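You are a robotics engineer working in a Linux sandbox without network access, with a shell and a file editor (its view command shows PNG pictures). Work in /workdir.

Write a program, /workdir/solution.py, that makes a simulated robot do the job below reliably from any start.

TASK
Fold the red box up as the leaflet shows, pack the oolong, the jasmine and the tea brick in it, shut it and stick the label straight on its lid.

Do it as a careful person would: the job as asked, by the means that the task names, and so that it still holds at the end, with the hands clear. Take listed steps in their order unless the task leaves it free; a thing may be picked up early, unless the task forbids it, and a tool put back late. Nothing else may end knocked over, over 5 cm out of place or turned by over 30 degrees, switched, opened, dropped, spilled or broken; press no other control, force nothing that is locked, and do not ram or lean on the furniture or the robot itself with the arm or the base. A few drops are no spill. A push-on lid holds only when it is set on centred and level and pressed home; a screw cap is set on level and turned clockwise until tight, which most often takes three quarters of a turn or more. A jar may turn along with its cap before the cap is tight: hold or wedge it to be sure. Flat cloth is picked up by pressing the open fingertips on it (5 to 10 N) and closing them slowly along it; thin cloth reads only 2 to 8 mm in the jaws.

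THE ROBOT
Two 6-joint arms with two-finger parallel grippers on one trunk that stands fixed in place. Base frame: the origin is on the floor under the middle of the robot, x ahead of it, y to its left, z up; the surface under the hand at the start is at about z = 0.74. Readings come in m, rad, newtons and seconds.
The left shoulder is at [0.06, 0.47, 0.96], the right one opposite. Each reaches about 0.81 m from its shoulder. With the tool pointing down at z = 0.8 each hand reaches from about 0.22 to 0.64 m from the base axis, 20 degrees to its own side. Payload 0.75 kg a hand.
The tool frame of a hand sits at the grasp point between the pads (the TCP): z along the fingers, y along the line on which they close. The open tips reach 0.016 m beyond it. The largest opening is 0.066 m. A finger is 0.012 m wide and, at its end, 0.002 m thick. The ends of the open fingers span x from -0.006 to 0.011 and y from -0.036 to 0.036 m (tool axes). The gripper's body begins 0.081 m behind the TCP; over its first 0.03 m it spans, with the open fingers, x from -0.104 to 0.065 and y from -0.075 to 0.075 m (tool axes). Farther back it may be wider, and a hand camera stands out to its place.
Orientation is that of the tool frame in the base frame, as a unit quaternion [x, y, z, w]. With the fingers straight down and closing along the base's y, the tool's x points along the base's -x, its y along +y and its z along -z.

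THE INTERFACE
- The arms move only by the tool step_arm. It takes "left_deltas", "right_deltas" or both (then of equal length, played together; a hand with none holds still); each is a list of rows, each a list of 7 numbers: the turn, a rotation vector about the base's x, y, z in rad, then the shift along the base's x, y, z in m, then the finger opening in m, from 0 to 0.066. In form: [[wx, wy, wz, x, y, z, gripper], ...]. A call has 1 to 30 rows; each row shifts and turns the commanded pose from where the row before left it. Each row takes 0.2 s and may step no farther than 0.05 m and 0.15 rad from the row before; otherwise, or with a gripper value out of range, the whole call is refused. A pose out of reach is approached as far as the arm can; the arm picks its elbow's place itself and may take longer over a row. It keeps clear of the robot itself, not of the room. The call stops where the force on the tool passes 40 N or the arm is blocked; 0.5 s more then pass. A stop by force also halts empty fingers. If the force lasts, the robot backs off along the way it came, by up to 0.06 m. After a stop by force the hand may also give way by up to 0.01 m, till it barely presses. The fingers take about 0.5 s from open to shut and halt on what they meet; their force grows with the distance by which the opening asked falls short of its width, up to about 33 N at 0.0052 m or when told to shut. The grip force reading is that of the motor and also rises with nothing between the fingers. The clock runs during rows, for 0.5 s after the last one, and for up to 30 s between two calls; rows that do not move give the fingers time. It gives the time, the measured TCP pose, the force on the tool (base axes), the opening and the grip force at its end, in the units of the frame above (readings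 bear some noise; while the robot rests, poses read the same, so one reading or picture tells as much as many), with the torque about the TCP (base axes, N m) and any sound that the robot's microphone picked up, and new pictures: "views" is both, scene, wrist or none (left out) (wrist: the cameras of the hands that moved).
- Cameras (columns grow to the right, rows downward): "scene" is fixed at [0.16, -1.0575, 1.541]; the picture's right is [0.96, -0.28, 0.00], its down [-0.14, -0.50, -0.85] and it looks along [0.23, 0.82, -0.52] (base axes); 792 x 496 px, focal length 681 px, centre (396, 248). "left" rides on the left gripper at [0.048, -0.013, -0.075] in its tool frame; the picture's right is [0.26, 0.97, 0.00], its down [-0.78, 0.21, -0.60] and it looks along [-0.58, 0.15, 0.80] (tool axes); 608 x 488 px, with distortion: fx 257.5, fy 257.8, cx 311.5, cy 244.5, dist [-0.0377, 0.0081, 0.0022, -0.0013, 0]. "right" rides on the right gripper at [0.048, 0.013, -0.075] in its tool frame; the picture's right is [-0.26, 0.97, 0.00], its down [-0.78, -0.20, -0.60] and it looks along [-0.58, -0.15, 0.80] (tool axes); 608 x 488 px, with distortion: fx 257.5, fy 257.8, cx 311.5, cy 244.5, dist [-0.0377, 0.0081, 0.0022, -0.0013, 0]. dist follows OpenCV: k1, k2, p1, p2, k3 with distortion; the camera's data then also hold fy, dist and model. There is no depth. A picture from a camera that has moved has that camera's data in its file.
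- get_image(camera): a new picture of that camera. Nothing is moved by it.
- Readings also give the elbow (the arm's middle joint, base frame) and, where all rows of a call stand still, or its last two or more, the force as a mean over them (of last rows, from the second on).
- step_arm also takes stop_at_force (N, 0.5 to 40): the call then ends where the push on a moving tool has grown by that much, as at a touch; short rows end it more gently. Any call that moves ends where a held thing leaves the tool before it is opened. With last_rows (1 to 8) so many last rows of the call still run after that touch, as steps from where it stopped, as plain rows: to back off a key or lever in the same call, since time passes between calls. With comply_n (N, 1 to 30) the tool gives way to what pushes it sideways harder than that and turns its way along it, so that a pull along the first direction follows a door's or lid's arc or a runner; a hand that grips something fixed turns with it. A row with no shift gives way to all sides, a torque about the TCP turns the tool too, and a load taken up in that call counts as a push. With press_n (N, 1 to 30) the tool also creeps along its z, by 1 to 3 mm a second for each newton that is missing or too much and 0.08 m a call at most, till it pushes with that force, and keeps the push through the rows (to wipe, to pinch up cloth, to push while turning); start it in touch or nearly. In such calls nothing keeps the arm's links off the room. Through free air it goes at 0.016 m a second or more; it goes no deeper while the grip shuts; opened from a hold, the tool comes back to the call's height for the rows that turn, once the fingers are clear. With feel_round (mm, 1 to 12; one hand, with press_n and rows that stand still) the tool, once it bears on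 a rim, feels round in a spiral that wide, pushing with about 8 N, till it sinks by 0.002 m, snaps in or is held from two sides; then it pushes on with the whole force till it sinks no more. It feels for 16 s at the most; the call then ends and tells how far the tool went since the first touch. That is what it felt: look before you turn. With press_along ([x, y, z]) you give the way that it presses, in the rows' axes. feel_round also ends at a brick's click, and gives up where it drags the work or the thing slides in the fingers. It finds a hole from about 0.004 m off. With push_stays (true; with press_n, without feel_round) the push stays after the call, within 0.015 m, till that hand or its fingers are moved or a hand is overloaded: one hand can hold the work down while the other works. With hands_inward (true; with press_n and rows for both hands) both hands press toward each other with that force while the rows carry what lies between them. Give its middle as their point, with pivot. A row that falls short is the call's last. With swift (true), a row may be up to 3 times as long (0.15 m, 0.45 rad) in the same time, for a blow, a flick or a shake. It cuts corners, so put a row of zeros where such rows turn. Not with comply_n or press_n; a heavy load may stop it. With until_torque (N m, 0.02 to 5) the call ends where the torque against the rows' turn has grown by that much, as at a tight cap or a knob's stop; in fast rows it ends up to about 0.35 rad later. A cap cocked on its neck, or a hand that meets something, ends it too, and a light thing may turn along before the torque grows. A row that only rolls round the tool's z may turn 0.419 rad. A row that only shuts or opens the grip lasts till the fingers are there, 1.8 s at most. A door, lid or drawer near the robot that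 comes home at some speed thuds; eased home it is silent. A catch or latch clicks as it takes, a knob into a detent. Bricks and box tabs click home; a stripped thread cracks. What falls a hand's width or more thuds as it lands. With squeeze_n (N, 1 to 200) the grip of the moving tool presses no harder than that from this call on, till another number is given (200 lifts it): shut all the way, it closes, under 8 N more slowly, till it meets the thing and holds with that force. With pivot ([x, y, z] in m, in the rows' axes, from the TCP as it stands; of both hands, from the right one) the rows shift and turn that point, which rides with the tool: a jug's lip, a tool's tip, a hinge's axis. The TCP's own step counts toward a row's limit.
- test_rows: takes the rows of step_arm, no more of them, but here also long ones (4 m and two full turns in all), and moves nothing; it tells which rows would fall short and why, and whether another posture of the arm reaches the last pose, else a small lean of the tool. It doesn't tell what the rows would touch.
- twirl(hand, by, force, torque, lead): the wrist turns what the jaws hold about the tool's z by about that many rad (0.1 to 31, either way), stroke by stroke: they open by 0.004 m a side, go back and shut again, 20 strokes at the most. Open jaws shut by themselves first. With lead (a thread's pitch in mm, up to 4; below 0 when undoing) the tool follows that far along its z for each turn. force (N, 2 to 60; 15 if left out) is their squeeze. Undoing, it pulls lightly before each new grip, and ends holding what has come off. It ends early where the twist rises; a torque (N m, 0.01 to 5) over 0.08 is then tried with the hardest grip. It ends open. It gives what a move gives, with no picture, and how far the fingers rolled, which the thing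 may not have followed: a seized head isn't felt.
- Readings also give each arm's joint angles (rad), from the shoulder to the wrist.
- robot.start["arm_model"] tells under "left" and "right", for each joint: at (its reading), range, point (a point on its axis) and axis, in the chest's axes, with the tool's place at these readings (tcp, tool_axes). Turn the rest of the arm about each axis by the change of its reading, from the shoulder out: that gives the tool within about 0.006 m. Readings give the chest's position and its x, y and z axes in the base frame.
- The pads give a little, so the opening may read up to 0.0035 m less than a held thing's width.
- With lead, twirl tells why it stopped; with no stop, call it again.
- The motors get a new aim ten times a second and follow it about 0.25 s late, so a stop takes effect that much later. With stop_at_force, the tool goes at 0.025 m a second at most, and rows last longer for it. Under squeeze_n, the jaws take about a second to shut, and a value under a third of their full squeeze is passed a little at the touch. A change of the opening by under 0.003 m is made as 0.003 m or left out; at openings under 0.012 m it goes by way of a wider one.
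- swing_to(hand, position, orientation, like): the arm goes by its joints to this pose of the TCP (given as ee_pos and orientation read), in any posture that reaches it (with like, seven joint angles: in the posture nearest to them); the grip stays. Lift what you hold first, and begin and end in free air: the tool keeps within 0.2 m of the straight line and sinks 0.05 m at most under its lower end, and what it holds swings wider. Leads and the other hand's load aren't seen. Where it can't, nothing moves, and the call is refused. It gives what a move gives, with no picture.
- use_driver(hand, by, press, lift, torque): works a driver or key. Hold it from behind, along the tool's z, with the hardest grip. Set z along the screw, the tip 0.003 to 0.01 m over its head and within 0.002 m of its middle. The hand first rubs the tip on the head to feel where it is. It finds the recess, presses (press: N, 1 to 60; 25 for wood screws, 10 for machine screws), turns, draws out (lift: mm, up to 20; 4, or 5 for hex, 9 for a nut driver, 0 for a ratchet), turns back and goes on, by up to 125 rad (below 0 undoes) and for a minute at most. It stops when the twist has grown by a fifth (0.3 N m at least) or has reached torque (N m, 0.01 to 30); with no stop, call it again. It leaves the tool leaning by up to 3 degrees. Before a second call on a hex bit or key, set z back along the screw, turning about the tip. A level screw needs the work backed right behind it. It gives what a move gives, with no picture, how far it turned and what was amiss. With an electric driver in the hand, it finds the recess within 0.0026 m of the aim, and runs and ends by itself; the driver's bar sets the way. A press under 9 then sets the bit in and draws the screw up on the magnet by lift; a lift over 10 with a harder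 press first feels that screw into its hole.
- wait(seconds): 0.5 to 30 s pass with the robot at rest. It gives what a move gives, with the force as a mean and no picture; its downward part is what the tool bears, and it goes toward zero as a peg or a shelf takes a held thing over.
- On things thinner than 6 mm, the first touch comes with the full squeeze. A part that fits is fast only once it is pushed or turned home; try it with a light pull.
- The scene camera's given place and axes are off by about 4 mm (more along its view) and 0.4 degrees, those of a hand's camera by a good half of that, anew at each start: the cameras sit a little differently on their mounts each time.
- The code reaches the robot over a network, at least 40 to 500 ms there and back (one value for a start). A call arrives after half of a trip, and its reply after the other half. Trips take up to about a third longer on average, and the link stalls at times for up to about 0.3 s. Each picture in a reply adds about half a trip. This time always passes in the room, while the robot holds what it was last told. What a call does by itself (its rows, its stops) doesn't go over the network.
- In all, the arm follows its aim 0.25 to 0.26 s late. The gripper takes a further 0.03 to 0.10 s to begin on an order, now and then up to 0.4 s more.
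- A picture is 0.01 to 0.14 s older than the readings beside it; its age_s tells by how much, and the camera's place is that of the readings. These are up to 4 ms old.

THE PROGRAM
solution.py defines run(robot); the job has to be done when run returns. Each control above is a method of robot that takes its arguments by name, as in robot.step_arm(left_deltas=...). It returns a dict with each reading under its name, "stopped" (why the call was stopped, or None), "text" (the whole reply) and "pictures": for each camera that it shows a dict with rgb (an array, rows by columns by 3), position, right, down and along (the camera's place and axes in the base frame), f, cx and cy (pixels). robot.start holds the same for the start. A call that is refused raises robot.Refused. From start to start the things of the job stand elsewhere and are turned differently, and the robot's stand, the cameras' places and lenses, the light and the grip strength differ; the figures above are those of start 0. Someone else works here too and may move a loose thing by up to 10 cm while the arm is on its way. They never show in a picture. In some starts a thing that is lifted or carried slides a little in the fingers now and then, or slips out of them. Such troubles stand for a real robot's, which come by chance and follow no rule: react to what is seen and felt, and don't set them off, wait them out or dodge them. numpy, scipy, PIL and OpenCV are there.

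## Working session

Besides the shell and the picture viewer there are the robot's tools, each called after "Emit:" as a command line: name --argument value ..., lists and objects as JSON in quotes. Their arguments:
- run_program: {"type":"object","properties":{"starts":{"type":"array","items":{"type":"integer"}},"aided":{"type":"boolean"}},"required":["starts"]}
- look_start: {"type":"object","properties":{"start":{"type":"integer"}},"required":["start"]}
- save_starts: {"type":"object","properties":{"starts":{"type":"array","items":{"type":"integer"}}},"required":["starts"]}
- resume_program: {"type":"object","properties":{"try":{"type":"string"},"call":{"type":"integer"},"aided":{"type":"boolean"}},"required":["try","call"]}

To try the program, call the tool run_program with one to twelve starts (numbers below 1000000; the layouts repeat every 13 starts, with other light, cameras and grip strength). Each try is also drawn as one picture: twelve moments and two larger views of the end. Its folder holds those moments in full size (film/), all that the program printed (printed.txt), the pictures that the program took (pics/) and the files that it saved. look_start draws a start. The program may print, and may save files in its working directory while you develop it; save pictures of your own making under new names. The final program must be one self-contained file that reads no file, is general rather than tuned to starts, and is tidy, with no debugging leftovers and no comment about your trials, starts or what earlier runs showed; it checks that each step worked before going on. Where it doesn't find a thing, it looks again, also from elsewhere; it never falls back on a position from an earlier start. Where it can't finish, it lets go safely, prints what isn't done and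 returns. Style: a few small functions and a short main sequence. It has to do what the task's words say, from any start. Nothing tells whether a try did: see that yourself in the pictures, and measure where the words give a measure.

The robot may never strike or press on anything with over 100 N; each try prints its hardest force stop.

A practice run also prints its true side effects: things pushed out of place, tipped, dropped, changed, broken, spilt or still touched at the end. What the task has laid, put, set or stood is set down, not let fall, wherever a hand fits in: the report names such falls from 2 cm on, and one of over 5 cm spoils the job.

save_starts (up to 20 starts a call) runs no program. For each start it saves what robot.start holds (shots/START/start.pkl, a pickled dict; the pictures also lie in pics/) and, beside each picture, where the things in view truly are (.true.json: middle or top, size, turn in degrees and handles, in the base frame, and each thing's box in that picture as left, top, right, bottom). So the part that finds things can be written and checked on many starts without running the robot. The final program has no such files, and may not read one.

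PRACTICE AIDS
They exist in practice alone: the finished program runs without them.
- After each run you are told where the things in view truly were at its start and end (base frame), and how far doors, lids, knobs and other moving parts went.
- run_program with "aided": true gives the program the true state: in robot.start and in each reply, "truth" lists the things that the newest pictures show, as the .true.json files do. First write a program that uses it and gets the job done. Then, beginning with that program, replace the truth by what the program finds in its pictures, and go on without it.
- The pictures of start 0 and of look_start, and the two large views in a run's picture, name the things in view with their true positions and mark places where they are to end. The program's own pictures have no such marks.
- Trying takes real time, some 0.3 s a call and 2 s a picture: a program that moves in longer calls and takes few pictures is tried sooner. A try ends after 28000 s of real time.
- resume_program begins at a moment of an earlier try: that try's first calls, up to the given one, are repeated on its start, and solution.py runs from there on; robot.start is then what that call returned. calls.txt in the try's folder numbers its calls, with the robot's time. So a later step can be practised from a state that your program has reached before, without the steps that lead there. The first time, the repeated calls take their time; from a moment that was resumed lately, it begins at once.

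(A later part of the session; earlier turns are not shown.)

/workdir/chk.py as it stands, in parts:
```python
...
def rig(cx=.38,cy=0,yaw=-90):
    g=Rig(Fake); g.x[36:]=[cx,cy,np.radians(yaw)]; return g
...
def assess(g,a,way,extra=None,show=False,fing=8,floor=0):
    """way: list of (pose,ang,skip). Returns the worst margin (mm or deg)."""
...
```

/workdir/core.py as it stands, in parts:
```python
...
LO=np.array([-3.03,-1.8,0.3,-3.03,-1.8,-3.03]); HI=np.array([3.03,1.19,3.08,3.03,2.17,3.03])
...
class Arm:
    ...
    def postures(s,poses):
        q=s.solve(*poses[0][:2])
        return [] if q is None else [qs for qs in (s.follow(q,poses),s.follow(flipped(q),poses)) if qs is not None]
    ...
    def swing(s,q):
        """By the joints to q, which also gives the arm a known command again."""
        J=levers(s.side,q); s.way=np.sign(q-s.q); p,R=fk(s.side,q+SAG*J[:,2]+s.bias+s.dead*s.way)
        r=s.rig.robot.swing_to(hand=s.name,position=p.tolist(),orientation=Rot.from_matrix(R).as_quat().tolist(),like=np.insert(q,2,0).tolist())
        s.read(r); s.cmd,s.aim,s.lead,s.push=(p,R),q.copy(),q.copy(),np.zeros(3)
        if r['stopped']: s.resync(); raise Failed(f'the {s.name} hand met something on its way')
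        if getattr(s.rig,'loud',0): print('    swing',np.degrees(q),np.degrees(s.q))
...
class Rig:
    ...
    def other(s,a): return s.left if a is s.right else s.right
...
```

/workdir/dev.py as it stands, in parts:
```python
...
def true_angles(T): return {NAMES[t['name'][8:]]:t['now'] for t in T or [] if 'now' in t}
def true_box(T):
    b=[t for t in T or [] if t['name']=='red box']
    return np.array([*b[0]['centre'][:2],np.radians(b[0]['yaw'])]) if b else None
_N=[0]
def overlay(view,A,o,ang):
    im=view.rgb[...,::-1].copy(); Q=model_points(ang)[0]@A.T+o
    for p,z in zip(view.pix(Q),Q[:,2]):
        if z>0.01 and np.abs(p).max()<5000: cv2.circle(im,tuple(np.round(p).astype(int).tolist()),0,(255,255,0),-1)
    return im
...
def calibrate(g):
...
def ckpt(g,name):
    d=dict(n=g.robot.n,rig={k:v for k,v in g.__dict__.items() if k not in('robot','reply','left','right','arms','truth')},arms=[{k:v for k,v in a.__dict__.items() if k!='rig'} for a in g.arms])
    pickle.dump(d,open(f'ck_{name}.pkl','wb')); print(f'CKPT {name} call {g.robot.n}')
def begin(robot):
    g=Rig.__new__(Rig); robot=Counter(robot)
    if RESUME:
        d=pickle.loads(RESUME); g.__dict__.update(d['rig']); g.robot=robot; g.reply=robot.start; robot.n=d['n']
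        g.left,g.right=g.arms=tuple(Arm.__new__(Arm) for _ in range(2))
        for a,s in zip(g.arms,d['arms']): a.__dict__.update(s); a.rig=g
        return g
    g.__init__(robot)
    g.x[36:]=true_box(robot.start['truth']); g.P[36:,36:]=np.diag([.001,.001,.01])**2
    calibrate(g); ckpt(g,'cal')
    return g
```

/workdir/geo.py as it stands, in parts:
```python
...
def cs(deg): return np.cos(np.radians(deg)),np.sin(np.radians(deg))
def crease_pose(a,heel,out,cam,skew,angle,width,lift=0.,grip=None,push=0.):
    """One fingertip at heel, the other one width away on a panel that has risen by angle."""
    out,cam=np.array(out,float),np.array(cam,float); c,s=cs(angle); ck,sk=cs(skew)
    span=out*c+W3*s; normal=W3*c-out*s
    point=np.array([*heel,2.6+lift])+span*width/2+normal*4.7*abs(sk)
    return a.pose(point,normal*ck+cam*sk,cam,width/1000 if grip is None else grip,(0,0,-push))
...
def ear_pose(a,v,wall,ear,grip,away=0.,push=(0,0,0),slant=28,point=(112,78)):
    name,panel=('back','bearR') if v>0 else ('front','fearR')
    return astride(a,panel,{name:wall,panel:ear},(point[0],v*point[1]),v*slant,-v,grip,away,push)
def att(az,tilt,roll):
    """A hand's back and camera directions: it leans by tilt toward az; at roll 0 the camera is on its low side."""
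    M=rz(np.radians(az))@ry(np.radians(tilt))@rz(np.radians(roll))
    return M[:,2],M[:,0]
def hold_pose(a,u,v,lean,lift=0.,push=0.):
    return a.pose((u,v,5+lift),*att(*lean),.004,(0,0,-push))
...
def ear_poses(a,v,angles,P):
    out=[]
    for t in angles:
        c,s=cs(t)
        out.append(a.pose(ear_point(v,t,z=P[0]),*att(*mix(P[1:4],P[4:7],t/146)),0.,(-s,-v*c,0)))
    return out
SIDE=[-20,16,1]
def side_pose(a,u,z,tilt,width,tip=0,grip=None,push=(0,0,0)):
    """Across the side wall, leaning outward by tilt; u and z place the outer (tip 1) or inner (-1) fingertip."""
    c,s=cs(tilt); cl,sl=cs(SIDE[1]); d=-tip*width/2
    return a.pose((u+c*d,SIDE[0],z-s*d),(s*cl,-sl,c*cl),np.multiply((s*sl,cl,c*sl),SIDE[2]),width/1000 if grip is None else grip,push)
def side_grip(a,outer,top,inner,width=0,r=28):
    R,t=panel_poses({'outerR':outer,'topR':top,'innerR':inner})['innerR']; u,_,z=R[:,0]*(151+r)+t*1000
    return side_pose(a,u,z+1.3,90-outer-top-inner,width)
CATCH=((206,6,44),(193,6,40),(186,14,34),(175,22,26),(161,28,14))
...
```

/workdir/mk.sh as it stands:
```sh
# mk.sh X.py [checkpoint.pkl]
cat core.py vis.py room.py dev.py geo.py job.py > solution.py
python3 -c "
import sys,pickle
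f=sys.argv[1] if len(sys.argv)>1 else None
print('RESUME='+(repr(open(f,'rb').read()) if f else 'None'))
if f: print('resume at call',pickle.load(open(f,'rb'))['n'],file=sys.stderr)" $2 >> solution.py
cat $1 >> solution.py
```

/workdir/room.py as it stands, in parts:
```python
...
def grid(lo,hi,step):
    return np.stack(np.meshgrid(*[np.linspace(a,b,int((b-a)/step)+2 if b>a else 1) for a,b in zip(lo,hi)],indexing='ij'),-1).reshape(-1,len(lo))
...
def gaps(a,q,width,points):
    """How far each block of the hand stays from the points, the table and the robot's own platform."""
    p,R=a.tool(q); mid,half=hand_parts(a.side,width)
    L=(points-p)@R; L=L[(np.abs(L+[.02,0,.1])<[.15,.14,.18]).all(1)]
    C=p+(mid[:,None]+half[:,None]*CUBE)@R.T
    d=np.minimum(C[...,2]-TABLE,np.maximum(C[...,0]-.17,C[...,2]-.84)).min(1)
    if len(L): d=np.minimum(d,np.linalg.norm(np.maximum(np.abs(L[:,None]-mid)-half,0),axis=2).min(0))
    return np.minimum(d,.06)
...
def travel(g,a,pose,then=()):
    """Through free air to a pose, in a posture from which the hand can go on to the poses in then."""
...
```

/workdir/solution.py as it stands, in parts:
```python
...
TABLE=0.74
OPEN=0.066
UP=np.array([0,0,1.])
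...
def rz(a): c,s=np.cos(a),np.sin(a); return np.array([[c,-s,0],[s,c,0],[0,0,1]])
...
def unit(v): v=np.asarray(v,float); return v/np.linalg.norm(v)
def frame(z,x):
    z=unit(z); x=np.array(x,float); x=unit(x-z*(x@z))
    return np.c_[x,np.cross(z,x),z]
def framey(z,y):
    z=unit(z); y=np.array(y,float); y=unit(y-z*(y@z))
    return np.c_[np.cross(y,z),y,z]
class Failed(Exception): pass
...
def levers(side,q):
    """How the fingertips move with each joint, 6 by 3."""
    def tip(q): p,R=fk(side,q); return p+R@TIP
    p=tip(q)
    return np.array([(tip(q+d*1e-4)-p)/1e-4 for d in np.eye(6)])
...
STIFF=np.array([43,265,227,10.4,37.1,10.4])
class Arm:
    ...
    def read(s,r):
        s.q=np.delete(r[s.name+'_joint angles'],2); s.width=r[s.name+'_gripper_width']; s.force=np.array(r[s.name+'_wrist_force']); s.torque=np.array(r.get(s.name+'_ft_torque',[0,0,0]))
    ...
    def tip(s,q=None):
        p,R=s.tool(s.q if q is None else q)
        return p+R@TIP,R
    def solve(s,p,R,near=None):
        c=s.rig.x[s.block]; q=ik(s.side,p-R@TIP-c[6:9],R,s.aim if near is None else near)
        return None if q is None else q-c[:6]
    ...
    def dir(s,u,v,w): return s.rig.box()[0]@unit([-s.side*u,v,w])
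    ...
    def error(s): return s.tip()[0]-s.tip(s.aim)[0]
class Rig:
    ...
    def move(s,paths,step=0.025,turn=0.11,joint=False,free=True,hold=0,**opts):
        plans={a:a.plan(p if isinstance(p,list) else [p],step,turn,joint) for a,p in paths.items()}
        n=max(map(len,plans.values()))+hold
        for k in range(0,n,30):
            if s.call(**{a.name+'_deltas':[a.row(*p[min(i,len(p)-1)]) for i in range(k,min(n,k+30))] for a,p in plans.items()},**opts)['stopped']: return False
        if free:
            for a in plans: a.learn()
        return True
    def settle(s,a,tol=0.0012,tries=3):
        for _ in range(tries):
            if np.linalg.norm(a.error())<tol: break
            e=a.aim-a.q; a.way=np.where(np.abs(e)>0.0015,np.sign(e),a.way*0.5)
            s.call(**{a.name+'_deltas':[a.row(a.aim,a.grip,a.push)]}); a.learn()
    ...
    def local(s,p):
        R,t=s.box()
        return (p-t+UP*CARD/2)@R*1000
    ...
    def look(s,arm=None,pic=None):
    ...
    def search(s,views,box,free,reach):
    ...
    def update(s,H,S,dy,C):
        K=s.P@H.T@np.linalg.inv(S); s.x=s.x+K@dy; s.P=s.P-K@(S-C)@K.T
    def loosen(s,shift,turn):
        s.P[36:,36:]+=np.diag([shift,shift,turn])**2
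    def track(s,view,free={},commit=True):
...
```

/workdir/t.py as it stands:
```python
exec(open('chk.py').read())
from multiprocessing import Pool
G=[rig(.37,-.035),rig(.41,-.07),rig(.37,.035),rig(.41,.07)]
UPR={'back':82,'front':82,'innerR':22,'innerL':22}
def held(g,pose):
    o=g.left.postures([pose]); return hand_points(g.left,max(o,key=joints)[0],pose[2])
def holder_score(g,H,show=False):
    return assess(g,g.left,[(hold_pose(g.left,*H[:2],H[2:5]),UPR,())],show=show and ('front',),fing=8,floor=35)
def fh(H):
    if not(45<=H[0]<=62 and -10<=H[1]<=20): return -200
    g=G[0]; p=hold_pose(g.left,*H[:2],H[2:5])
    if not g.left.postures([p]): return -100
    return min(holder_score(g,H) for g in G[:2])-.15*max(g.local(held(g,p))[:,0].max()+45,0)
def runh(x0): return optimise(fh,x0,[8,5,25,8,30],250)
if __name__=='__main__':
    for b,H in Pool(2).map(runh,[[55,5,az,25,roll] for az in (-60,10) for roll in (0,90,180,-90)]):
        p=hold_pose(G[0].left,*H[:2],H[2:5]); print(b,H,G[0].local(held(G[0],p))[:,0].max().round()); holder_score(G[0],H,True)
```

```bash
cd /workdir && python3 - <<'EOF'
s=open('geo.py').read()
s=s.replace("SIDE=[-20,16,1]","SIDE=[-22,6,1]")
s=s[:s.index('CATCH=')]
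s+='''CATCH=((208,6,46),(193,6,42),(186,13,36),(176,21,28),(164,27,18),(155,29,12))
RAISE=((0,0,84),(30,3,55),(60,5,30),(88,5,13))
ROLL=((172,76,62),(150,78,62),(125,86,62),(100,88,62),(82,84,62),(66,72,62),(58,57,62),(56,44,62),(57,34,60),(58,32,38),(66,26,30),(76,24,20))
EAR_LEAN={1:(22,-5,37,124,-8,42,82),-1:(26,10,35,60,10,40,78)}
'''
open('geo.py','w').write(s)
s=open('dev.py').read()
s=s.replace("    calibrate(g); ckpt(g,'cal')","    calibrate(g); true_things(g); ckpt(g,'cal')")
s+='''SIZE={'oolong':(.046,.046,.036),'jasmine':(.046,.046,.036),'tea brick':(.076,.032,.022)}
def block(xy,yaw,lo,hi): return grid(lo,hi,.015)@rz(yaw).T+[xy[0],xy[1],TABLE]
def put_down(g,name,xy,yaw):
    g.things[name]=np.r_[xy[:2],yaw]; l,w,h=SIZE[name]; g.fixed[name]=block(xy,yaw,(-l/2,-w/2,h/2),(l/2,w/2,h))
def true_things(g):
    g.things={}
    for t in g.robot.start['truth']:
        if t['name'] in SIZE: put_down(g,t['name'],t['centre'],np.radians(t['yaw']))
        if t['name']=='label':
            g.label=np.r_[t['centre'][:2],np.radians(t['yaw'])]
            g.fixed['dispenser']=np.vstack([block(t['centre'],np.radians(t['yaw']),(-.055,.015,.02),(.055,.15,.085)),block(t['centre'],np.radians(t['yaw']),(-.037,-.023,.075),(.037,.023,.075))])
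def truth(g,tag,*cams):
    A={}; b=None
    for c in cams or g.arms:
        v=g.look(c if c!='s' else None); A.update(true_angles(g.truth)); b=([(t['centre'],t['yaw'],t['tilt']) for t in g.truth if t['name']=='red box'] or [b])[0]
        cv2.imwrite(f's{_N[0]:02d}_{tag}.png',v.rgb[...,::-1]); _N[0]+=1
    print(f'[{_N[0]-1}]',tag,*[f'{k}={x:.0f}' for k,x in sorted(A.items()) if abs(x)>1.5],b,*[f'{a.name[0]}{g.local(a.tip()[0]).round().astype(int)}e{(a.error()@g.box()[0]*1000).round().astype(int)}' for a in g.arms if a.tip()[0][2]<0.86]); return A
'''
open('dev.py','w').write(s)
EOF
cat > job.py <<'EOF'
def rest_pose(a): return a.pose((205,-60,160),*att(-20,4,-10),OPEN)
def rest(g,*arms):
    for a in arms: travel(g,a,rest_pose(a))
def backed(pose,d): return (pose[0]-pose[1][:,2]*d,*pose[1:3])
def raised(pose,d): return (pose[0]+UP*d,*pose[1:3])
def opened(pose,grip): return (*pose[:2],grip)
def own(a,name): return name+a.name[0].upper()
def report(g,tag,fs,free):
    t=true_box(g.truth); A=true_angles(g.truth)
    print('  ',tag,[f and (f['n'],round(f['rms'],1)) for f in fs],*[f"{k}={g.ang.get(k,0):.0f}/{A.get(k,np.nan):.0f}" for k in free],'' if t is None else (g.x[36:]-t)*1000)
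def see(g,*arms,**free):
    fs=[]
    for a in arms:
        v=g.look(a); f=g.track(v,free); fs.append(f)
        if f: cv2.imwrite(f'o{g.robot.n:03d}.png',overlay(v,f['A'],f['o'],f['ang']))
    if any(not f or f['n']<40 or f['rms']>1.25 for f in fs): report(g,'see',fs,free)
def locate(g,*arms,**free):
    views=[]; T=[]
    for a in arms: views.append(g.look(a)); T+=g.truth or []
    g.truth=T
    score,box,ang=g.search(views,g.x[36:],free,.016)
    g.x[36:]=box; g.ang.update(ang); g.loosen(.004,.03); fs=[]
    for v in views:
        f=g.track(v,{n:4 for n in free}); fs.append(f)
        if f: cv2.imwrite(f'o{g.robot.n:03d}{v.arm.name[0] if v.arm else "s"}.png',overlay(v,f['A'],f['o'],f['ang']))
    report(g,f'locate {score:.2f}',fs,free)
def lever_up(g,arms,name,edge,span,out,cam,skew,angle):
    """Pin the card with one finger and roll the panel up by its edge with the other."""
    heel=np.array(edge)-np.array(out[:2])*span; roll={a:-3.5 for a in arms}
    def pose(turn,width,**k): return {a:crease_pose(a,heel,out,cam,skew,roll[a]+turn,width,**k) for a in arms}
    def path(way,**k): return g.move({a:[w[a] for w in way] for a in arms},**k)
    wide=span+4; tight=(span-8)/1000
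    for a in arms: travel(g,a,pose(0,wide,lift=60)[a],[pose(k,wide)[a] for k in (0,angle)])
    locate(g,*arms)
    g.move(pose(0,wide,lift=22),step=.015); see(g,*arms)
    g.move(pose(0,wide,lift=8),step=.004)
    for a in arms: g.settle(a)
    g.move(pose(0,wide,lift=1,push=11),free=False)
    for _ in range(9):
        outer=[a for a in arms if a.torque@np.cross(UP,a.dir(*out))<.25]
        if not outer: break
        for a in outer: roll[a]+=.6
        g.move(pose(0,wide,lift=1,push=11),free=False)
    path([pose(k,span,lift=1,push=11,grip=tight) for k in (0,0,0,0,0,.5,1,2,4)],free=False,squeeze_n=6); w=np.array([a.width for a in arms])*1000
    path([pose(angle,span-3,lift=1,push=11,grip=tight)],free=False,turn=.06,squeeze_n=7,hold=3); g.robot.wait(seconds=6)
    print('  width',span,list(roll.values()),w,np.array([a.width for a in arms])*1000)
    path([pose(angle*.6,span-2,lift=1,push=8,grip=tight)],free=False,turn=.1)
    path([pose(angle*.6,wide,lift=k) for k in (2,6,30)],free=False,step=.012,squeeze_n=200)
    g.move(pose(0,wide,lift=60),step=.02,turn=.14)
    for a in arms: g.ang[own(a,name)]=20
    locate(g,*arms,**{own(a,name):10 for a in arms})
def hold(g,a,u,v,lean):
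    travel(g,a,hold_pose(a,u,v,lean,90),[hold_pose(a,u,v,lean)]); see(g,a)
    g.move({a:hold_pose(a,u,v,lean,8)},step=.015); g.move({a:hold_pose(a,u,v,lean,0,11)},free=False)
def let_go(g,a):
    p,R=a.tip(a.aim); g.move({a:[(p+UP*.002,R),(p+UP*.09,R)]},free=False,step=.02); rest(g,a)
def sweep(g,a,poses,limit,force=0.):
    """Push along the poses with as much force as it takes to keep up with them."""
    for p,R,grip,n in poses:
        if not g.move({a:(p,R,grip,n*force)},free=False,step=.012): raise Failed(f'the {a.name} hand was stopped')
        J=levers(a.side,a.q)@n; lag=-a.error()@n
        force=float(np.clip(force+lag/(J@(J/STIFF)),0,limit)); print(f'   lag {lag*1000:.1f} f {force:.1f}',end='')
    print()
    return force
def wall_names(a,v): return ('back',own(a,'bear')) if v>0 else ('front',own(a,'fear'))
def low_pose(a,v,wall,grip,away=0.): return ear_pose(a,v,wall,46-wall/12,grip,away,slant=15 if v>0 else 6,point=(113,80))
OVER=((56,22),(75,13),(90,5),(105,-5),(120,-14),(133,-22),(146,-27))
def high_pose(a,v,wall,grip,away=0.,push=0.): return ear_pose(a,v,wall,np.interp(wall,*zip(*OVER)),grip,away,(0,0,-push),35 if v>0 else 30,(113,80))
def crease_ear(g,a,v): lever_up(g,[a],'bear' if v>0 else 'fear',(138.5,71*v),56,(1,0,0),(0,-1,0),22 if v>0 else 8,42)
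def lift_wall(g,a,v):
    name,ear=wall_names(a,v); top=64 if v>0 else 54
    travel(g,a,low_pose(a,v,0,.044,50),[low_pose(a,v,w,0) for w in (0,30,top)]); see(g,a,**{ear:4})
    g.move({a:low_pose(a,v,0,.044,20)},step=.012); see(g,a,**{ear:4})
    g.move({a:low_pose(a,v,0,.044,2)},step=.008)
    g.move({a:low_pose(a,v,0,0)},free=False,hold=2,squeeze_n=200); print('  width',a.width)
    g.move({a:[low_pose(a,v,w,0) for w in np.linspace(0,top,5)]},free=False,turn=.08); g.robot.wait(seconds=6); truth(g,'lifted',g.other(a))
    g.move({a:low_pose(a,v,top*.62,0)},free=False,turn=.08)
    g.move({a:low_pose(a,v,top*.62,.04)},free=False,hold=1); g.move({a:low_pose(a,v,top*.62,.04,55)},step=.015)
    g.ang[name]=top*.55; g.ang[ear]=24; locate(g,a,**{name:8,ear:5})
def turn_wall(g,a,v):
    name,ear=wall_names(a,v); b=g.other(a)
    travel(g,a,high_pose(a,v,56,.056,55),[high_pose(a,v,w,0) for w,_ in OVER]); see(g,a,**{name:4,ear:4})
    g.move({a:high_pose(a,v,50,.056,20)},step=.012); see(g,a,**{name:4,ear:4})
    g.move({a:high_pose(a,v,50,.056)},step=.008); g.move({a:high_pose(a,v,56,0)},free=False,hold=2,squeeze_n=200); print('  width',a.width)
    g.ang[name]=56; let_go(g,b)
    g.move({a:[high_pose(a,v,w,0,push=4) for w,_ in OVER[1:]]},free=False,turn=.09); g.robot.wait(seconds=8); truth(g,'over',b)
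    g.move({a:[high_pose(a,v,w,0) for w,_ in OVER[:1:-1]]},free=False,turn=.12)
    g.move({a:high_pose(a,v,90,.05)},free=False,hold=1); g.move({a:high_pose(a,v,86,.05,60)},step=.015)
    g.ang[name]=82; g.ang[ear]=0; rest(g,a); locate(g,*g.arms,**{name:8,ear:6})
def finger(a,xy,z,push=(0,0,0)):
    return np.array([*xy[:2],TABLE+z]),frame([.05,-.12*a.side,-1],[-.5,a.side,0]),.004,np.array(push,float)
def drag(g,points,goal):
    """Press a fingertip of each hand on the card and move it to goal."""
    b0=g.x[36:].copy(); pivot=np.array([0,.04,0]); d=np.array(goal)-b0
    def spot(p,f):
        c0,c1=(np.r_[b[:2],0]+rz(b[2])@pivot for b in (b0,goal))
        return c0+f*(c1-c0)+rz(b0[2]+f*d[2])@(np.r_[p,0]/1000-pivot)
    press=dict(free=False,press_n=3,press_along=[0,0,-1])
    for a,p in points.items(): travel(g,a,finger(a,spot(p,0),.05))
    g.move({a:finger(a,spot(p,0),.011) for a,p in points.items()},step=.015)
    g.move({a:finger(a,spot(p,0),.007) for a,p in points.items()},hold=3,**press)
    n=int(max(np.linalg.norm(spot(p,1)-spot(p,0)) for p in points.values())/.012)+1
    def pull(p,f): return 2*unit(spot(p,f)-spot(p,f-.02))
    g.move({a:[finger(a,spot(p,f),.007,pull(p,f)) for f in np.arange(1,n+1)/n] for a,p in points.items()},step=.02,**press)
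    print('  lag',*[a.error()*1000 for a in points])
    g.move({a:finger(a,a.tip()[0],.06) for a in points},free=False,step=.012)
    for a in points: a.swing(a.solve(*finger(a,a.tip()[0],.1)[:2]))
    g.x[36:]=goal; rest(g,*g.arms); locate(g,*g.arms)
def grasp_pose(a,xy,z,yaw,lean,grip):
    home=unit([.06-xy[0],.47*a.side-xy[1],0]); c,s=cs(lean)
    return np.array([*xy[:2],TABLE+z]),framey(-UP*c-home*s,[-np.sin(yaw),np.cos(yaw),0]),grip
def park(g,a,name,to):
    x=g.things[name]; h=SIZE[name][2]; yaw=np.pi*.8
    travel(g,a,grasp_pose(a,x,h+.04,yaw,0,OPEN)); g.move({a:grasp_pose(a,x,h-.022,yaw,0,OPEN)},step=.012)
    g.move({a:grasp_pose(a,x,h-.022,yaw,0,0)},free=False,hold=3,squeeze_n=20); print('  width',a.width)
    g.move({a:[grasp_pose(a,x,h-.012,yaw,0,0),grasp_pose(a,to,h-.012,yaw,0,0),grasp_pose(a,to,h-.023,yaw,0,0)]},free=False,step=.012)
    g.move({a:grasp_pose(a,to,h-.023,yaw,0,OPEN)},free=False,hold=2,squeeze_n=200); g.move({a:grasp_pose(a,to,h+.04,yaw,0,OPEN)}); put_down(g,name,to,0)
def fold_ear(g,a,v):
    name=wall_names(a,v)[1]; P=EAR_LEAN[v]; wall=wall_names(a,v)[0]
    first=ear_poses(a,v,[-32],P)[0]; arc=ear_poses(a,v,(0,25,50,75,95,115,132,146,146),P)
    travel(g,a,backed(first,.06),[first,*arc]); see(g,a,**{name:5,wall:3})
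    g.move({a:first[:3]},step=.012)
    sweep(g,a,arc,6); g.robot.wait(seconds=8); truth(g,name,a)
    way=[p[:3] for p in ear_poses(a,v,(130,110,90,70,55),P)]
    g.move({a:way+[backed(way[-1],.07)]},free=False,step=.012); g.ang[name]=82; truth(g,name,a)
def raise_side(g,a):
    names=[own(a,n) for n in ('outer','top','inner')]
    catch=[side_pose(a,u,z,6,w,1) for u,z,w in CATCH]; up=[side_grip(a,*k) for k in RAISE]
    travel(g,a,raised(catch[0],.05),catch+up); see(g,a,**{names[2]:4})
    g.move({a:raised(catch[0],.006)},step=.012); g.settle(a)
    g.move({a:catch},step=.005,free=False); truth(g,'caught',a)
    g.move({a:up[0]},free=False,hold=2,squeeze_n=200); print('  width',a.width)
    g.move({a:up[1:]},free=False,step=.01); g.robot.wait(seconds=6); truth(g,'raised',a)
    back=side_grip(a,58,3,24); g.move({a:[side_grip(a,72,4,18),back]},free=False,step=.012)
    g.move({a:opened(back,.05)},free=False,hold=1); g.move({a:raised(opened(back,.05),.045)})
    g.ang.update(zip(names,(50,3,25))); truth(g,'let',a)
def roll_side(g,a):
    names=[own(a,n) for n in ('outer','top','inner')]
    way=[side_pose(a,u,z,4,w,-1) for u,z,w in ROLL]
    travel(g,a,raised(way[0],.05),way); g.move({a:way[0]})
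    g.move({a:way[1:5]},free=False,step=.008); truth(g,'up',a)
    g.move({a:way[5:9]},free=False,step=.006); truth(g,'down',a)
    g.move({a:way[9:]},free=False,step=.004); truth(g,'near',a)
    g.move({a:side_pose(a,90,24,4,0)},free=False,hold=4,squeeze_n=200); print('  width',a.width); truth(g,'pinched',a)
    g.ang.update(zip(names,(90,90,90)))
EOF
cat > e.py <<'EOF'
def run(robot):
    g=begin(robot); L,R=g.arms
    park(g,L,'oolong',(.40,.42))
    drag(g,{L:(-120,0),R:(120,0)},(.38,.045,-np.pi/2)); ckpt(g,'placed')
    lever_up(g,[L,R],'inner',(201,-25),56,(1,0,0),(0,-1,0),20,42); rest(g,R); ckpt(g,'inner')
    for v in (-1,1):
        crease_ear(g,L,v); rest(g,L)
    ckpt(g,'ears')
    for v in (-1,1):
        hold(g,R,-20,10*v,(-20,8,0)); lift_wall(g,L,v); ckpt(g,f'low{v}')
        if v<0: let_go(g,R)
    turn_wall(g,L,1); ckpt(g,'back')
    hold(g,R,0,-5,(-40,14,128)); turn_wall(g,L,-1); ckpt(g,'walls')
EOF
grep -n "lever_up(g" runs/013_start7/solution.py runs/020_start7/solution.py runs/026_start7/solution.py | grep -v def | cut -c1-200
cat > t2.py <<'EOF'
exec(open('t.py').read().split("if __name__")[0])
g=rig(.38,-.045); a=g.right
for name,edge,cam,skew in (('inner',(201,-25),(0,-1,0),20),('inner',(201,-25),(0,-1,0),0),('bear',(138.5,71),(0,-1,0),22),('fear',(138.5,-71),(0,-1,0),8),('fear',(138.5,-71),(0,-1,0),0)):
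    print(name,skew); heel=np.array(edge)-[56,0]
    assess(g,a,[(crease_pose(a,heel,(1,0,0),cam,skew,t,56),{},()) for t in (-3,42)],show=('x',))
print('rest'); assess(g,a,[(rest_pose(a),UPR,())],show=('x',))
g=rig(.38,.045); a=g.right
for name,edge,cam,skew in (('inner',(201,-25),(0,-1,0),20),):
    print(name,skew); heel=np.array(edge)-[56,0]
    assess(g,a,[(crease_pose(a,heel,(1,0,0),cam,skew,t,56),{},()) for t in (-3,42)],show=('x',))
for H in ((-20,10,(-20,8,0)),(-20,10,(-20,16,0)),(0,-5,(-40,14,128))): assess(g,a,[(hold_pose(a,*H),{'back':82*(H[0]==0)},())],show=('x',))
EOF
python3 t2.py
```

```text
runs/013_start7/solution.py:415:        lever_up(g,a,(201,-25),49,(1,0,0),(0,-1,0),20,44); let_go(g,a); g.ang['inner'+k]=18; rest(g,a); see(g,a,**{'inner'+k:10})
runs/013_start7/solution.py:417:    lever_up(g,R,(55,-103),51.5,(0,-1,0),(1,0,0),20,55); snap(g,'front',R); let_go(g,R); g.ang['front']=30; rest(g,R); see(g,R,front=10)
runs/013_start7/solution.py:419:    lever_up(g,L,(100,101),49.5,(0,1,0),(1,0,0),0,55); snap(g,'back',L); g.ang['back']=55
runs/020_start7/solution.py:500:    lever_up(g,[R],'bearR',(138.5,71),56,(1,0,0),(0,-1,0),25,42); ckpt(g,'ear')
runs/026_start7/solution.py:560:    lever_up(g,[R],'fearR',(138.5,-71),56,(1,0,0),(0,-1,0),20,42)
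inner 20
  {} [ 47  25 125 -43  19  87] low 62 f0-:15 f0+:18 f1-:23
  {} [ 60  44  93 -39  75  74] low 35 f2+:15 f0+:15 f1+:18
  joints 7
inner 0
  {} [ 39  29 113   4  36  36] low 86 f0-:15 f0+:19 f1-:25
  {} [ 54  50  79 -23  88  62] low 43 f0+:16 f2+:18 f1+:19
  joints 24
bear 22
  {} [ 44  37  99 -28  28  68] low 59 f0-:15 f0+:18 f1-:23
  {} [ 56  61  58 -41  86  59] low 34 f2+:15 f0+:15 f1+:18
  joints 11
fear 8
  {} [ 54  28 115  -9  30  62] low 78 f0-:15 f0+:18 f1-:25
  {} [ 64  52  74 -24  90  69] low 41 f0+:16 f2+:17 f1+:19
  joints 18
fear 0
  {} [ 50  30 110   3  37  48] low 86 f0-:15 f0+:19 f1-:25
  {} [ 62  54  69 -19  95  66] low 43 f0+:16 f2+:18 f1+:19
  joints 21
rest
  {} [ 39   1 117   2  58 -22] low 241
  joints 46
inner 20
  {} [ 56  33 109 -32  29  83] low 62 f0-:15 f0+:18 f1-:23
  {} [ 65  56  66 -35  89  68] low 35 f2+:15 f0+:15 f1+:18
  joints 17
NO WAY [None]
  {} [ 57  61  49   4  55 -15] low 70 f0+:19 f0-:19 f1+:28
  joints 7
  {} [  60   55   61   -3   51 -117] low 81 f0+:19 f0-:20 cam:22
  joints 19
```

```bash
cd /workdir && sed -i "s/hold(g,R,-20,10\*v,(-20,8,0))/hold(g,R,-5,10*v,(-25,20,0))/; s/(0,-1,0),20,42); rest(g,R)/(0,-1,0),14,42); rest(g,R)/; s/(-40,14,128)/(-40,19,128)/" e.py && sed -i 's/22 if v>0 else 8,42/22 if v>0 else 12,42/' job.py && sh mk.sh e.py && python3 -c "
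import ast;ast.parse(open('solution.py').read())"
```

```text
(no output)
```

Emit:
run_program --starts '[7]' --aided true

```text
start 7: the program crashed; ended at 27 s after 16 calls; force stops 0; side effects: none; picture: runs/032_start7/film.png
truly, at the start (base frame, m): red box middle [0.358, -0.025, 0.741], turned -88.0 degrees; oolong middle [0.382, 0.275, 0.758], turned -54.0 degrees; red box inside top [0.362, -0.025, 0.743], turned -88.0 degrees; jasmine middle [0.301, 0.354, 0.758], turned 36.0 degrees; tea brick middle [0.54, 0.345, 0.751], turned 130.0 degrees; label middle [0.579, -0.317, 0.815], turned -82.0 degrees; red box front wall middle [0.281, -0.029, 0.741], turned to 0.0 degrees (shut 90.0, open 0.0); red box right outer wall middle [0.363, -0.144, 0.741], turned to -0.0 degrees (shut 90.0, open 0.0); red box right front ear middle [0.287, -0.141, 0.741], turned to -0.0 degrees (shut 90.0, open 0.0); red box back wall middle [0.435, -0.022, 0.741], turned to -0.0 degrees (shut 90.0, open 0.0); red box right wall top middle [0.364, -0.173, 0.741], turned to -0.0 degrees (shut 90.0, open 0.0); red box right back ear middle [0.438, -0.134, 0.741], turned to 0.0 degrees (shut 90.0, open 0.0); red box right inner wall middle [0.365, -0.201, 0.741], turned to 0.0 degrees (shut 90.0, open 0.0); red box left outer wall middle [0.353, 0.094, 0.741], turned to -0.0 degrees (shut 90.0, open 0.0); red box left front ear middle [0.278, 0.084, 0.741], turned to -0.0 degrees (shut 90.0, open 0.0); red box lid middle [0.51, -0.019, 0.741], turned to -0.0 degrees (shut 90.0, open 0.0)
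truly, at the end (base frame, m): red box middle [0.358, -0.025, 0.741], turned -88.0 degrees; oolong middle [0.382, 0.275, 0.758], turned -54.0 degrees; red box inside top [0.362, -0.025, 0.743], turned -88.0 degrees; jasmine middle [0.301, 0.354, 0.758], turned 36.0 degrees; tea brick middle [0.54, 0.345, 0.751], turned 130.0 degrees; label middle [0.579, -0.317, 0.815], turned -82.0 degrees; red box left inner wall middle [0.35, 0.15, 0.741], turned to 0.0 degrees (shut 90.0, open 0.0); red box right inner wall middle [0.365, -0.201, 0.741], turned to 0.0 degrees (shut 90.0, open 0.0); red box left wall top middle [0.352, 0.122, 0.741], turned to -0.0 degrees (shut 90.0, open 0.0); red box right wall top middle [0.364, -0.173, 0.741], turned to -0.0 degrees (shut 90.0, open 0.0); red box left outer wall middle [0.353, 0.094, 0.741], turned to -0.0 degrees (shut 90.0, open 0.0); red box right outer wall middle [0.363, -0.144, 0.741], turned to -0.0 degrees (shut 90.0, open 0.0); red box right front ear middle [0.287, -0.141, 0.741], turned to -0.0 degrees (shut 90.0, open 0.0); red box left front ear middle [0.278, 0.084, 0.741], turned to -0.0 degrees (shut 90.0, open 0.0); red box left back ear middle [0.429, 0.09, 0.741], turned to 0.0 degrees (shut 90.0, open 0.0); red box right back ear middle [0.438, -0.134, 0.741], turned to 0.0 degrees (shut 90.0, open 0.0)
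truly, parts that move: red box front wall turns from 90 (shut) to 0 (open) degrees: 0 at the start, 0 to 0 on the way, 0 at the end; red box right outer wall turns from 90 (shut) to 0 (open) degrees: -0 at the start, -0 to -0 on the way, -0 at the end; red box right front ear turns from 90 (shut) to 0 (open) degrees: -0 at the start, -0 to -0 on the way, -0 at the end; red box back wall turns from 90 (shut) to 0 (open) degrees: -0 at the start, -0 to -0 on the way, -0 at the end; red box right wall top turns from 90 (shut) to 0 (open) degrees: -0 at the start, -0 to -0 on the way, -0 at the end; red box right back ear turns from 90 (shut) to 0 (open) degrees: 0 at the start, 0 to 0 on the way, 0 at the end; red box right inner wall turns from 90 (shut) to 0 (open) degrees: 0 at the start, 0 to 0 on the way, 0 at the end; red box left outer wall turns from 90 (shut) to 0 (open) degrees: -0 at the start, -0 to -0 on the way, -0 at the end
CKPT cal call 16
Traceback (most recent call last):
  File "solution.py", line 713, in run
    park(g,L,'oolong',(.40,.42))
    ~~~~^^^^^^^^^^^^^^^^^^^^^^^^
  File "solution.py", line 678, in park
    travel(g,a,grasp_pose(a,x,h+.04,yaw,0,OPEN)); g.move({a:grasp_pose(a,x,h-.022,yaw,0,OPEN)},step=.012)
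    ~~~~~~^^^^^^^^^^^^^^^^^^^^^^^^^^^^^^^^^^^^^^
  File "solution.py", line 446, in travel
    goal=a.posture([pose,*then]); width=a.grip if pose[2] is None else pose[2]; way=[]
  File "solution.py", line 106, in posture
    if not options: raise Failed(f'the {s.name} hand cannot make the move from {np.round(poses[0][0]*1000)}')
                    ^^^^^^^^^^^^^^^^^^^^^^^^^^^^^^^^^^^^^^^^^^^^^^^^^^^^^^^^^^^^^^^^^^^^^^^^^^^^^^^^^^^^^^^^^
<run_path>.Failed: the left hand cannot make the move from [382. 275. 816.]
```

```bash
cd /workdir && cat >> room.py <<'EOF'
def ease(qs):
    """Degrees that the joints keep from their limits, a straight elbow and a straight wrist."""
    d=np.degrees(qs)
    return min(d[:,2].min()-40,np.abs(d[:,4]).min()-10,(np.degrees(HI)-d)[:,[1,2,4]].min()*1.5,(d-np.degrees(LO))[:,4].min()*1.5,172-np.abs(d[:,[3,5]]).max())
def merit(a,poses,points):
    """The least margin, in mm or degrees, with which the hand can go through the poses."""
    options=a.postures(poses)
    if not options: return -50.
    qs=max(options,key=ease); q=qs[0]; least=ease(qs)
    for pose in poses:
        q=a.solve(*pose[:2],q); d=gaps(a,q,pose[2] or 0,points)*1000
        least=min(least,d[:4].min()-4,d[4:-4].min()+8,d[-4:].min()+14)
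    return least
EOF
python3 - <<'EOF'
s=open('/workdir/job.py').read()
s=s.replace("""x=g.things[name]; h=SIZE[name][2]; yaw=np.pi*.8
    travel(g,a,grasp_pose(a,x,h+.04,yaw,0,OPEN));""","""x=g.things[name]; h=SIZE[name][2]; others=np.vstack([p for n,p in g.fixed.items() if n!=name])
    yaw=max(np.radians(range(0,360,30)),key=lambda y:merit(a,[grasp_pose(a,p,h-.022,y,0,OPEN) for p in (x,to)],others))
    travel(g,a,grasp_pose(a,x,h+.04,yaw,0,OPEN));""")
open('/workdir/job.py','w').write(s)
EOF
sh mk.sh e.py runs/032_start7/ck_cal.pkl
```

```text
resume at call 16
```

Emit:
resume_program --try "032_start7" --call 16 --aided true

```text
start 7: the program ran to its end; ended at 345 s after 156 calls; force stops 0; side effects: none; picture: runs/033_start7/film.png
truly, at the start (base frame, m): red box middle [0.358, -0.025, 0.741], turned -88.0 degrees; oolong middle [0.382, 0.275, 0.758], turned -54.0 degrees; red box inside top [0.362, -0.025, 0.743], turned -88.0 degrees; jasmine middle [0.301, 0.354, 0.758], turned 36.0 degrees; tea brick middle [0.54, 0.345, 0.751], turned 130.0 degrees; label middle [0.579, -0.317, 0.815], turned -82.0 degrees; red box front wall middle [0.281, -0.029, 0.741], turned to 0.0 degrees (shut 90.0, open 0.0); red box right outer wall middle [0.363, -0.144, 0.741], turned to -0.0 degrees (shut 90.0, open 0.0); red box right front ear middle [0.287, -0.141, 0.741], turned to -0.0 degrees (shut 90.0, open 0.0); red box back wall middle [0.435, -0.022, 0.741], turned to -0.0 degrees (shut 90.0, open 0.0); red box right wall top middle [0.364, -0.173, 0.741], turned to -0.0 degrees (shut 90.0, open 0.0); red box right back ear middle [0.438, -0.134, 0.741], turned to 0.0 degrees (shut 90.0, open 0.0); red box right inner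 wall middle [0.365, -0.201, 0.741], turned to 0.0 degrees (shut 90.0, open 0.0); red box left outer wall middle [0.353, 0.094, 0.741], turned to -0.0 degrees (shut 90.0, open 0.0); red box left front ear middle [0.278, 0.084, 0.741], turned to -0.0 degrees (shut 90.0, open 0.0); red box lid middle [0.51, -0.019, 0.741], turned to -0.0 degrees (shut 90.0, open 0.0)
truly, at the end (base frame, m): red box middle [0.38, 0.026, 0.741], turned -94.0 degrees; red box inside top [0.384, 0.026, 0.743], turned -94.0 degrees; jasmine middle [0.301, 0.354, 0.758], turned 36.0 degrees; tea brick middle [0.54, 0.345, 0.751], turned 130.0 degrees; label middle [0.579, -0.317, 0.815], turned -82.0 degrees; red box left lid wing middle [0.462, 0.121, 0.841], turned to 0.2 degrees (shut 90.0, open 0.0); red box left inner wall middle [0.393, 0.2, 0.751], turned to 19.0 degrees (shut 90.0, open 0.0); red box right front ear middle [0.317, -0.081, 0.765], turned to -1.2 degrees (shut 90.0, open 0.0); red box left front ear middle [0.335, 0.142, 0.766], turned to 1.8 degrees (shut 90.0, open 0.0); red box right inner wall middle [0.366, -0.147, 0.75], turned to 20.1 degrees (shut 90.0, open 0.0); red box left wall top middle [0.391, 0.174, 0.742], turned to 0.7 degrees (shut 90.0, open 0.0); red box left outer wall middle [0.389, 0.145, 0.742], turned to 0.8 degrees (shut 90.0, open 0.0); red box right wall top middle [0.368, -0.121, 0.742], turned to 0.6 degrees (shut 90.0, open 0.0); red box left back ear middle [0.444, 0.134, 0.765], turned to 3.1 degrees (shut 90.0, open 0.0); red box right lid wing middle [0.446, -0.079, 0.841], turned to 0.2 degrees (shut 90.0, open 0.0); red box right outer wall middle [0.37, -0.092, 0.742], turned to 0.0 degrees (shut 90.0, open 0.0)
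truly, parts that move: red box front wall turns from 90 (shut) to 0 (open) degrees: 0 at the start, 0 to 142.5 on the way, 84.4 at the end; red box right outer wall turns from 90 (shut) to 0 (open) degrees: -0 at the start, -0.3 to 0.4 on the way, 0 at the end; red box right front ear turns from 90 (shut) to 0 (open) degrees: -0 at the start, -1.2 to -0 on the way, -1.2 at the end; red box back wall turns from 90 (shut) to 0 (open) degrees: -0 at the start, -0 to 140.9 on the way, 76.7 at the end; red box right wall top turns from 90 (shut) to 0 (open) degrees: -0 at the start, -0 to 5.6 on the way, 0.6 at the end; red box right back ear turns from 90 (shut) to 0 (open) degrees: 0 at the start, -1.3 to 0.3 on the way, -1.3 at the end; red box right inner wall turns from 90 (shut) to 0 (open) degrees: 0 at the start, 0 to 41.3 on the way, 20.1 at the end; red box left outer wall turns from 90 (shut) to 0 (open) degrees: -0 at the start, -0.3 to 2.2 on the way, 0.8 at the end
  width 0.0444
  lag [ 9.2  1.2 -2.7] [-0.4  5.7 -1.3]
   locate 0.88 [(246, 0.4), (227, 0.5)] [ 0.7  1.2 -3.9]
CKPT placed call 34
   locate 0.93 [(101, 0.8), (59, 1.2)] [-0.3  1.3 -8.4]
   see [(92, 1.0), (54, 1.3)] [-0.3  1.2 -8.2]
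  width 56 [-2.9, -2.3] [52.2 52.8] [50.3 51.1]
   locate 0.93 [(93, 0.9), (74, 1.0)] innerL=20/19 innerR=20/21 [0.2 1.  7.9]
CKPT inner call 57
   locate 0.92 [(133, 0.6)] [-0.6 -0.2  5.4]
  width 56 [-2.9] [53.5] [50.2]
   locate 0.91 [(140, 0.6)] fearL=26/24 [ 0.   0.1 -2.6]
   locate 0.91 [(93, 0.6)] [-1.3  1.3 -2.3]
  width 56 [-2.3] [53.2] [50.4]
   locate 0.91 [(86, 0.9)] bearL=23/24 [-1.6  1.2  6.5]
CKPT ears call 91
  width 0.0019
[0] lifted bearL=24 fearL=42 front=53 innerL=19 ([0.38, 0.024, 0.741], -95.0, 0) l[-109  -56   32]e[-2  0 -2] r[ -2 -11   7]e[ 3 -1  2]
   locate 0.96 [(127, 0.7)] front=29/29 fearL=25/24 [-1.9 -0.6  2.9]
CKPT low-1 call 109
  width 0.0018
[1] lifted back=62 bearL=41 fearL=24 front=29 innerL=19 ([0.38, 0.024, 0.741], -94.0, 0) l[-107   52   29]e[ 0  2 -4] r[-1  8  6]e[ 4 -3  1]
   locate 0.93 [(115, 0.8)] back=31/31 bearL=26/24 [-1.   1.1  0. ]
CKPT low1 call 129
  width 0.0019
[2] over back=141 bearL=-25 fearL=24 front=28 innerL=19 ([0.366, 0.027, 0.743], -98.0, 2) l[-112   35   26]e[-1  2  0]
   locate 0.88 [(209, 0.8), (166, 1.1)] back=84/nan bearL=5/nan [0.7 0.  5.5]
CKPT back call 149
   see [(43, 1.3)] [0.6 0.2 4.9]
  width 0.0021
[3] over back=79 bearL=3 fearL=-25 front=142 innerL=19 innerR=20 ([0.381, 0.025, 0.741], -99.0, 0) l[-116  -37   23]e[-6 -3 -3]
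   locate 0.85 [(174, 1.2), (175, 1.1)] front=83/nan fearL=1/2 [ 2.   0.1 -8. ]
CKPT walls call 172
```

```bash
cd /workdir && cat > e.py <<'EOF'
def run(robot):
    g=begin(robot); L,R=g.arms; g.ang['back']=77
    hold(g,R,58,-5,(-7,24,145))
    for v in (1,-1): fold_ear(g,L,v)
    ckpt(g,'earsL')
    raise_side(g,L); ckpt(g,'raisedL')
    roll_side(g,L); ckpt(g,'sideL')
EOF
sh mk.sh e.py runs/033_start7/ck_walls.pkl
```

```text
resume at call 172
```

Emit:
resume_program --try "033_start7" --call 172 --aided true

```text
start 7: the program ran to its end; ended at 462 s after 62 calls; force stops 0; side effects: gift box is still touched; gift box left side is still touched; gift box left inner is still touched; picture: runs/034_start7/film.png
truly, at the start (base frame, m): red box middle [0.358, -0.025, 0.741], turned -88.0 degrees; oolong middle [0.382, 0.275, 0.758], turned -54.0 degrees; red box inside top [0.362, -0.025, 0.743], turned -88.0 degrees; jasmine middle [0.301, 0.354, 0.758], turned 36.0 degrees; tea brick middle [0.54, 0.345, 0.751], turned 130.0 degrees; label middle [0.579, -0.317, 0.815], turned -82.0 degrees; red box front wall middle [0.281, -0.029, 0.741], turned to 0.0 degrees (shut 90.0, open 0.0); red box right outer wall middle [0.363, -0.144, 0.741], turned to -0.0 degrees (shut 90.0, open 0.0); red box right front ear middle [0.287, -0.141, 0.741], turned to -0.0 degrees (shut 90.0, open 0.0); red box back wall middle [0.435, -0.022, 0.741], turned to -0.0 degrees (shut 90.0, open 0.0); red box right wall top middle [0.364, -0.173, 0.741], turned to -0.0 degrees (shut 90.0, open 0.0); red box right back ear middle [0.438, -0.134, 0.741], turned to 0.0 degrees (shut 90.0, open 0.0); red box right inner wall middle [0.365, -0.201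, 0.741], turned to 0.0 degrees (shut 90.0, open 0.0); red box left outer wall middle [0.353, 0.094, 0.741], turned to -0.0 degrees (shut 90.0, open 0.0); red box left front ear middle [0.278, 0.084, 0.741], turned to -0.0 degrees (shut 90.0, open 0.0); red box lid middle [0.51, -0.019, 0.741], turned to -0.0 degrees (shut 90.0, open 0.0)
truly, at the end (base frame, m): red box middle [0.378, 0.024, 0.741], turned -96.0 degrees; oolong middle [0.406, 0.418, 0.758], turned -53.0 degrees; red box inside top [0.382, 0.024, 0.743], turned -96.0 degrees; jasmine middle [0.301, 0.354, 0.758], turned 36.0 degrees; tea brick middle [0.54, 0.345, 0.751], turned 130.0 degrees; label middle [0.579, -0.317, 0.815], turned -82.0 degrees; red box left front ear middle [0.352, 0.117, 0.77], turned to 89.6 degrees (shut 90.0, open 0.0); red box left inner wall middle [0.386, 0.103, 0.776], turned to 122.5 degrees (shut 90.0, open 0.0); red box left wall top middle [0.387, 0.115, 0.796], turned to 32.2 degrees (shut 90.0, open 0.0); red box left outer wall middle [0.387, 0.117, 0.767], turned to 90.2 degrees (shut 90.0, open 0.0); red box right outer wall middle [0.367, -0.094, 0.742], turned to 0.9 degrees (shut 90.0, open 0.0); red box left back ear middle [0.424, 0.11, 0.771], turned to 89.6 degrees (shut 90.0, open 0.0); red box right front ear middle [0.31, -0.082, 0.765], turned to -1.1 degrees (shut 90.0, open 0.0); red box right back ear middle [0.426, -0.093, 0.764], turned to -1.2 degrees (shut 90.0, open 0.0); red box right wall top middle [0.364, -0.123, 0.742], turned to 0.4 degrees (shut 90.0, open 0.0); red box front wall middle [0.322, 0.03, 0.766], turned to 77.3 degrees (shut 90.0, open 0.0)
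truly, parts that move: red box front wall turns from 90 (shut) to 0 (open) degrees: 0 at the start, 0 to 142.9 on the way, 77.3 at the end; red box right outer wall turns from 90 (shut) to 0 (open) degrees: -0 at the start, -0.3 to 2 on the way, 0.9 at the end; red box right front ear turns from 90 (shut) to 0 (open) degrees: -0 at the start, -1.2 to -0 on the way, -1.1 at the end; red box back wall turns from 90 (shut) to 0 (open) degrees: -0 at the start, -0 to 140.9 on the way, 72.3 at the end; red box right wall top turns from 90 (shut) to 0 (open) degrees: -0 at the start, -0 to 5.6 on the way, 0.4 at the end; red box right back ear turns from 90 (shut) to 0 (open) degrees: 0 at the start, -1.3 to 0.3 on the way, -1.2 at the end; red box right inner wall turns from 90 (shut) to 0 (open) degrees: 0 at the start, 0 to 41.3 on the way, 20 at the end; red box left outer wall turns from 90 (shut) to 0 (open) degrees: -0 at the start, -0.3 to 91.3 on the way, 90.2 at the end
   see [(39, 1.4)] [ 4.1  0.1 26.3]
   see [(33, 0.8)] bearL=5/3 back=76/77 [ 4.1  0.1 26.2]
   lag 2.1 f 0.5   lag -1.5 f 0.3   lag 0.5 f 0.3   lag -1.0 f 0.2   lag 0.4 f 0.3   lag 1.1 f 0.8   lag 1.6 f 1.7   lag -2.1 f 0.6   lag -0.9 f 0.1
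[0] bearL back=72 bearL=150 front=85 ([0.378, 0.026, 0.741], -96.0, 0) l[-66  32  23]e[0 1 1] r[61 -6  7]e[ 3 -1  2]
[1] bearL back=72 bearL=88 front=84 innerL=19 ([0.378, 0.026, 0.741], -96.0, 0) l[-156   26   75]e[ 1  0 -1] r[61 -5  8]e[3 0 3]
   lag 2.4 f 0.6   lag 0.5 f 0.8   lag -0.3 f 0.6   lag -0.1 f 0.6   lag -0.1 f 0.6   lag -1.6 f 0.3   lag -0.4 f 0.2   lag 0.3 f 0.3   lag -0.6 f 0.2
[2] fearL back=72 bearL=88 fearL=146 front=78 ([0.378, 0.025, 0.741], -96.0, 0) l[-65 -31  26]e[1 0 0] r[61 -4  8]e[3 0 3]
[3] fearL back=72 fearL=87 front=78 innerL=19 ([0.378, 0.025, 0.741], -96.0, 0) l[-153  -23   82]e[2 0 0] r[62 -5  7]e[4 0 2]
CKPT earsL call 209
   see [(49, 1.3)] innerL=20/19 [ 3.5  1.1 25.1]
[4] caught bearL=88 fearL=87 front=78 innerL=54 outerL=7 topL=13 ([0.379, 0.024, 0.741], -96.0, 0) l[-154  -21   28]e[-5  1 -1] r[62 -5  7]e[4 0 2]
  width 0.0019
[5] raised bearL=88 fearL=89 front=78 innerL=20 outerL=87 outerR=2 ([0.378, 0.024, 0.743], -96.0, 1) l[-92 -23  80]e[-5 -2 -6] r[62 -4  8]e[4 0 3]
[6] let back=72 fearL=87 front=78 innerL=27 innerR=20 ([0.378, 0.024, 0.741], -96.0, 0) r[62 -4  7]e[4 0 2]
CKPT raisedL call 224
[7] up back=72 fearL=88 front=78 innerL=40 outerL=86 topL=5 ([0.378, 0.024, 0.741], -96.0, 0) l[-115  -22   82]e[-2  0  0] r[63 -4  7]e[5 0 2]
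[8] down bearL=92 fearL=93 front=77 innerL=113 outerL=91 topL=15 ([0.378, 0.024, 0.741], -96.0, 0) l[-86 -21  33]e[1 1 1] r[63 -4  7]e[5 0 2]
[9] near bearL=90 fearL=90 front=77 innerL=123 outerL=90 topL=26 ([0.378, 0.024, 0.741], -96.0, 0) l[-83 -22  28]e[3 0 5] r[63 -4  7]e[5 0 2]
  width 0.0202
[10] pinched bearL=90 fearL=90 front=77 innerL=123 outerL=90 topL=32 ([0.378, 0.024, 0.741], -96.0, 0) l[-84 -22  29]e[6 0 5] r[63 -4  7]e[5 0 2]
CKPT sideL call 234
```

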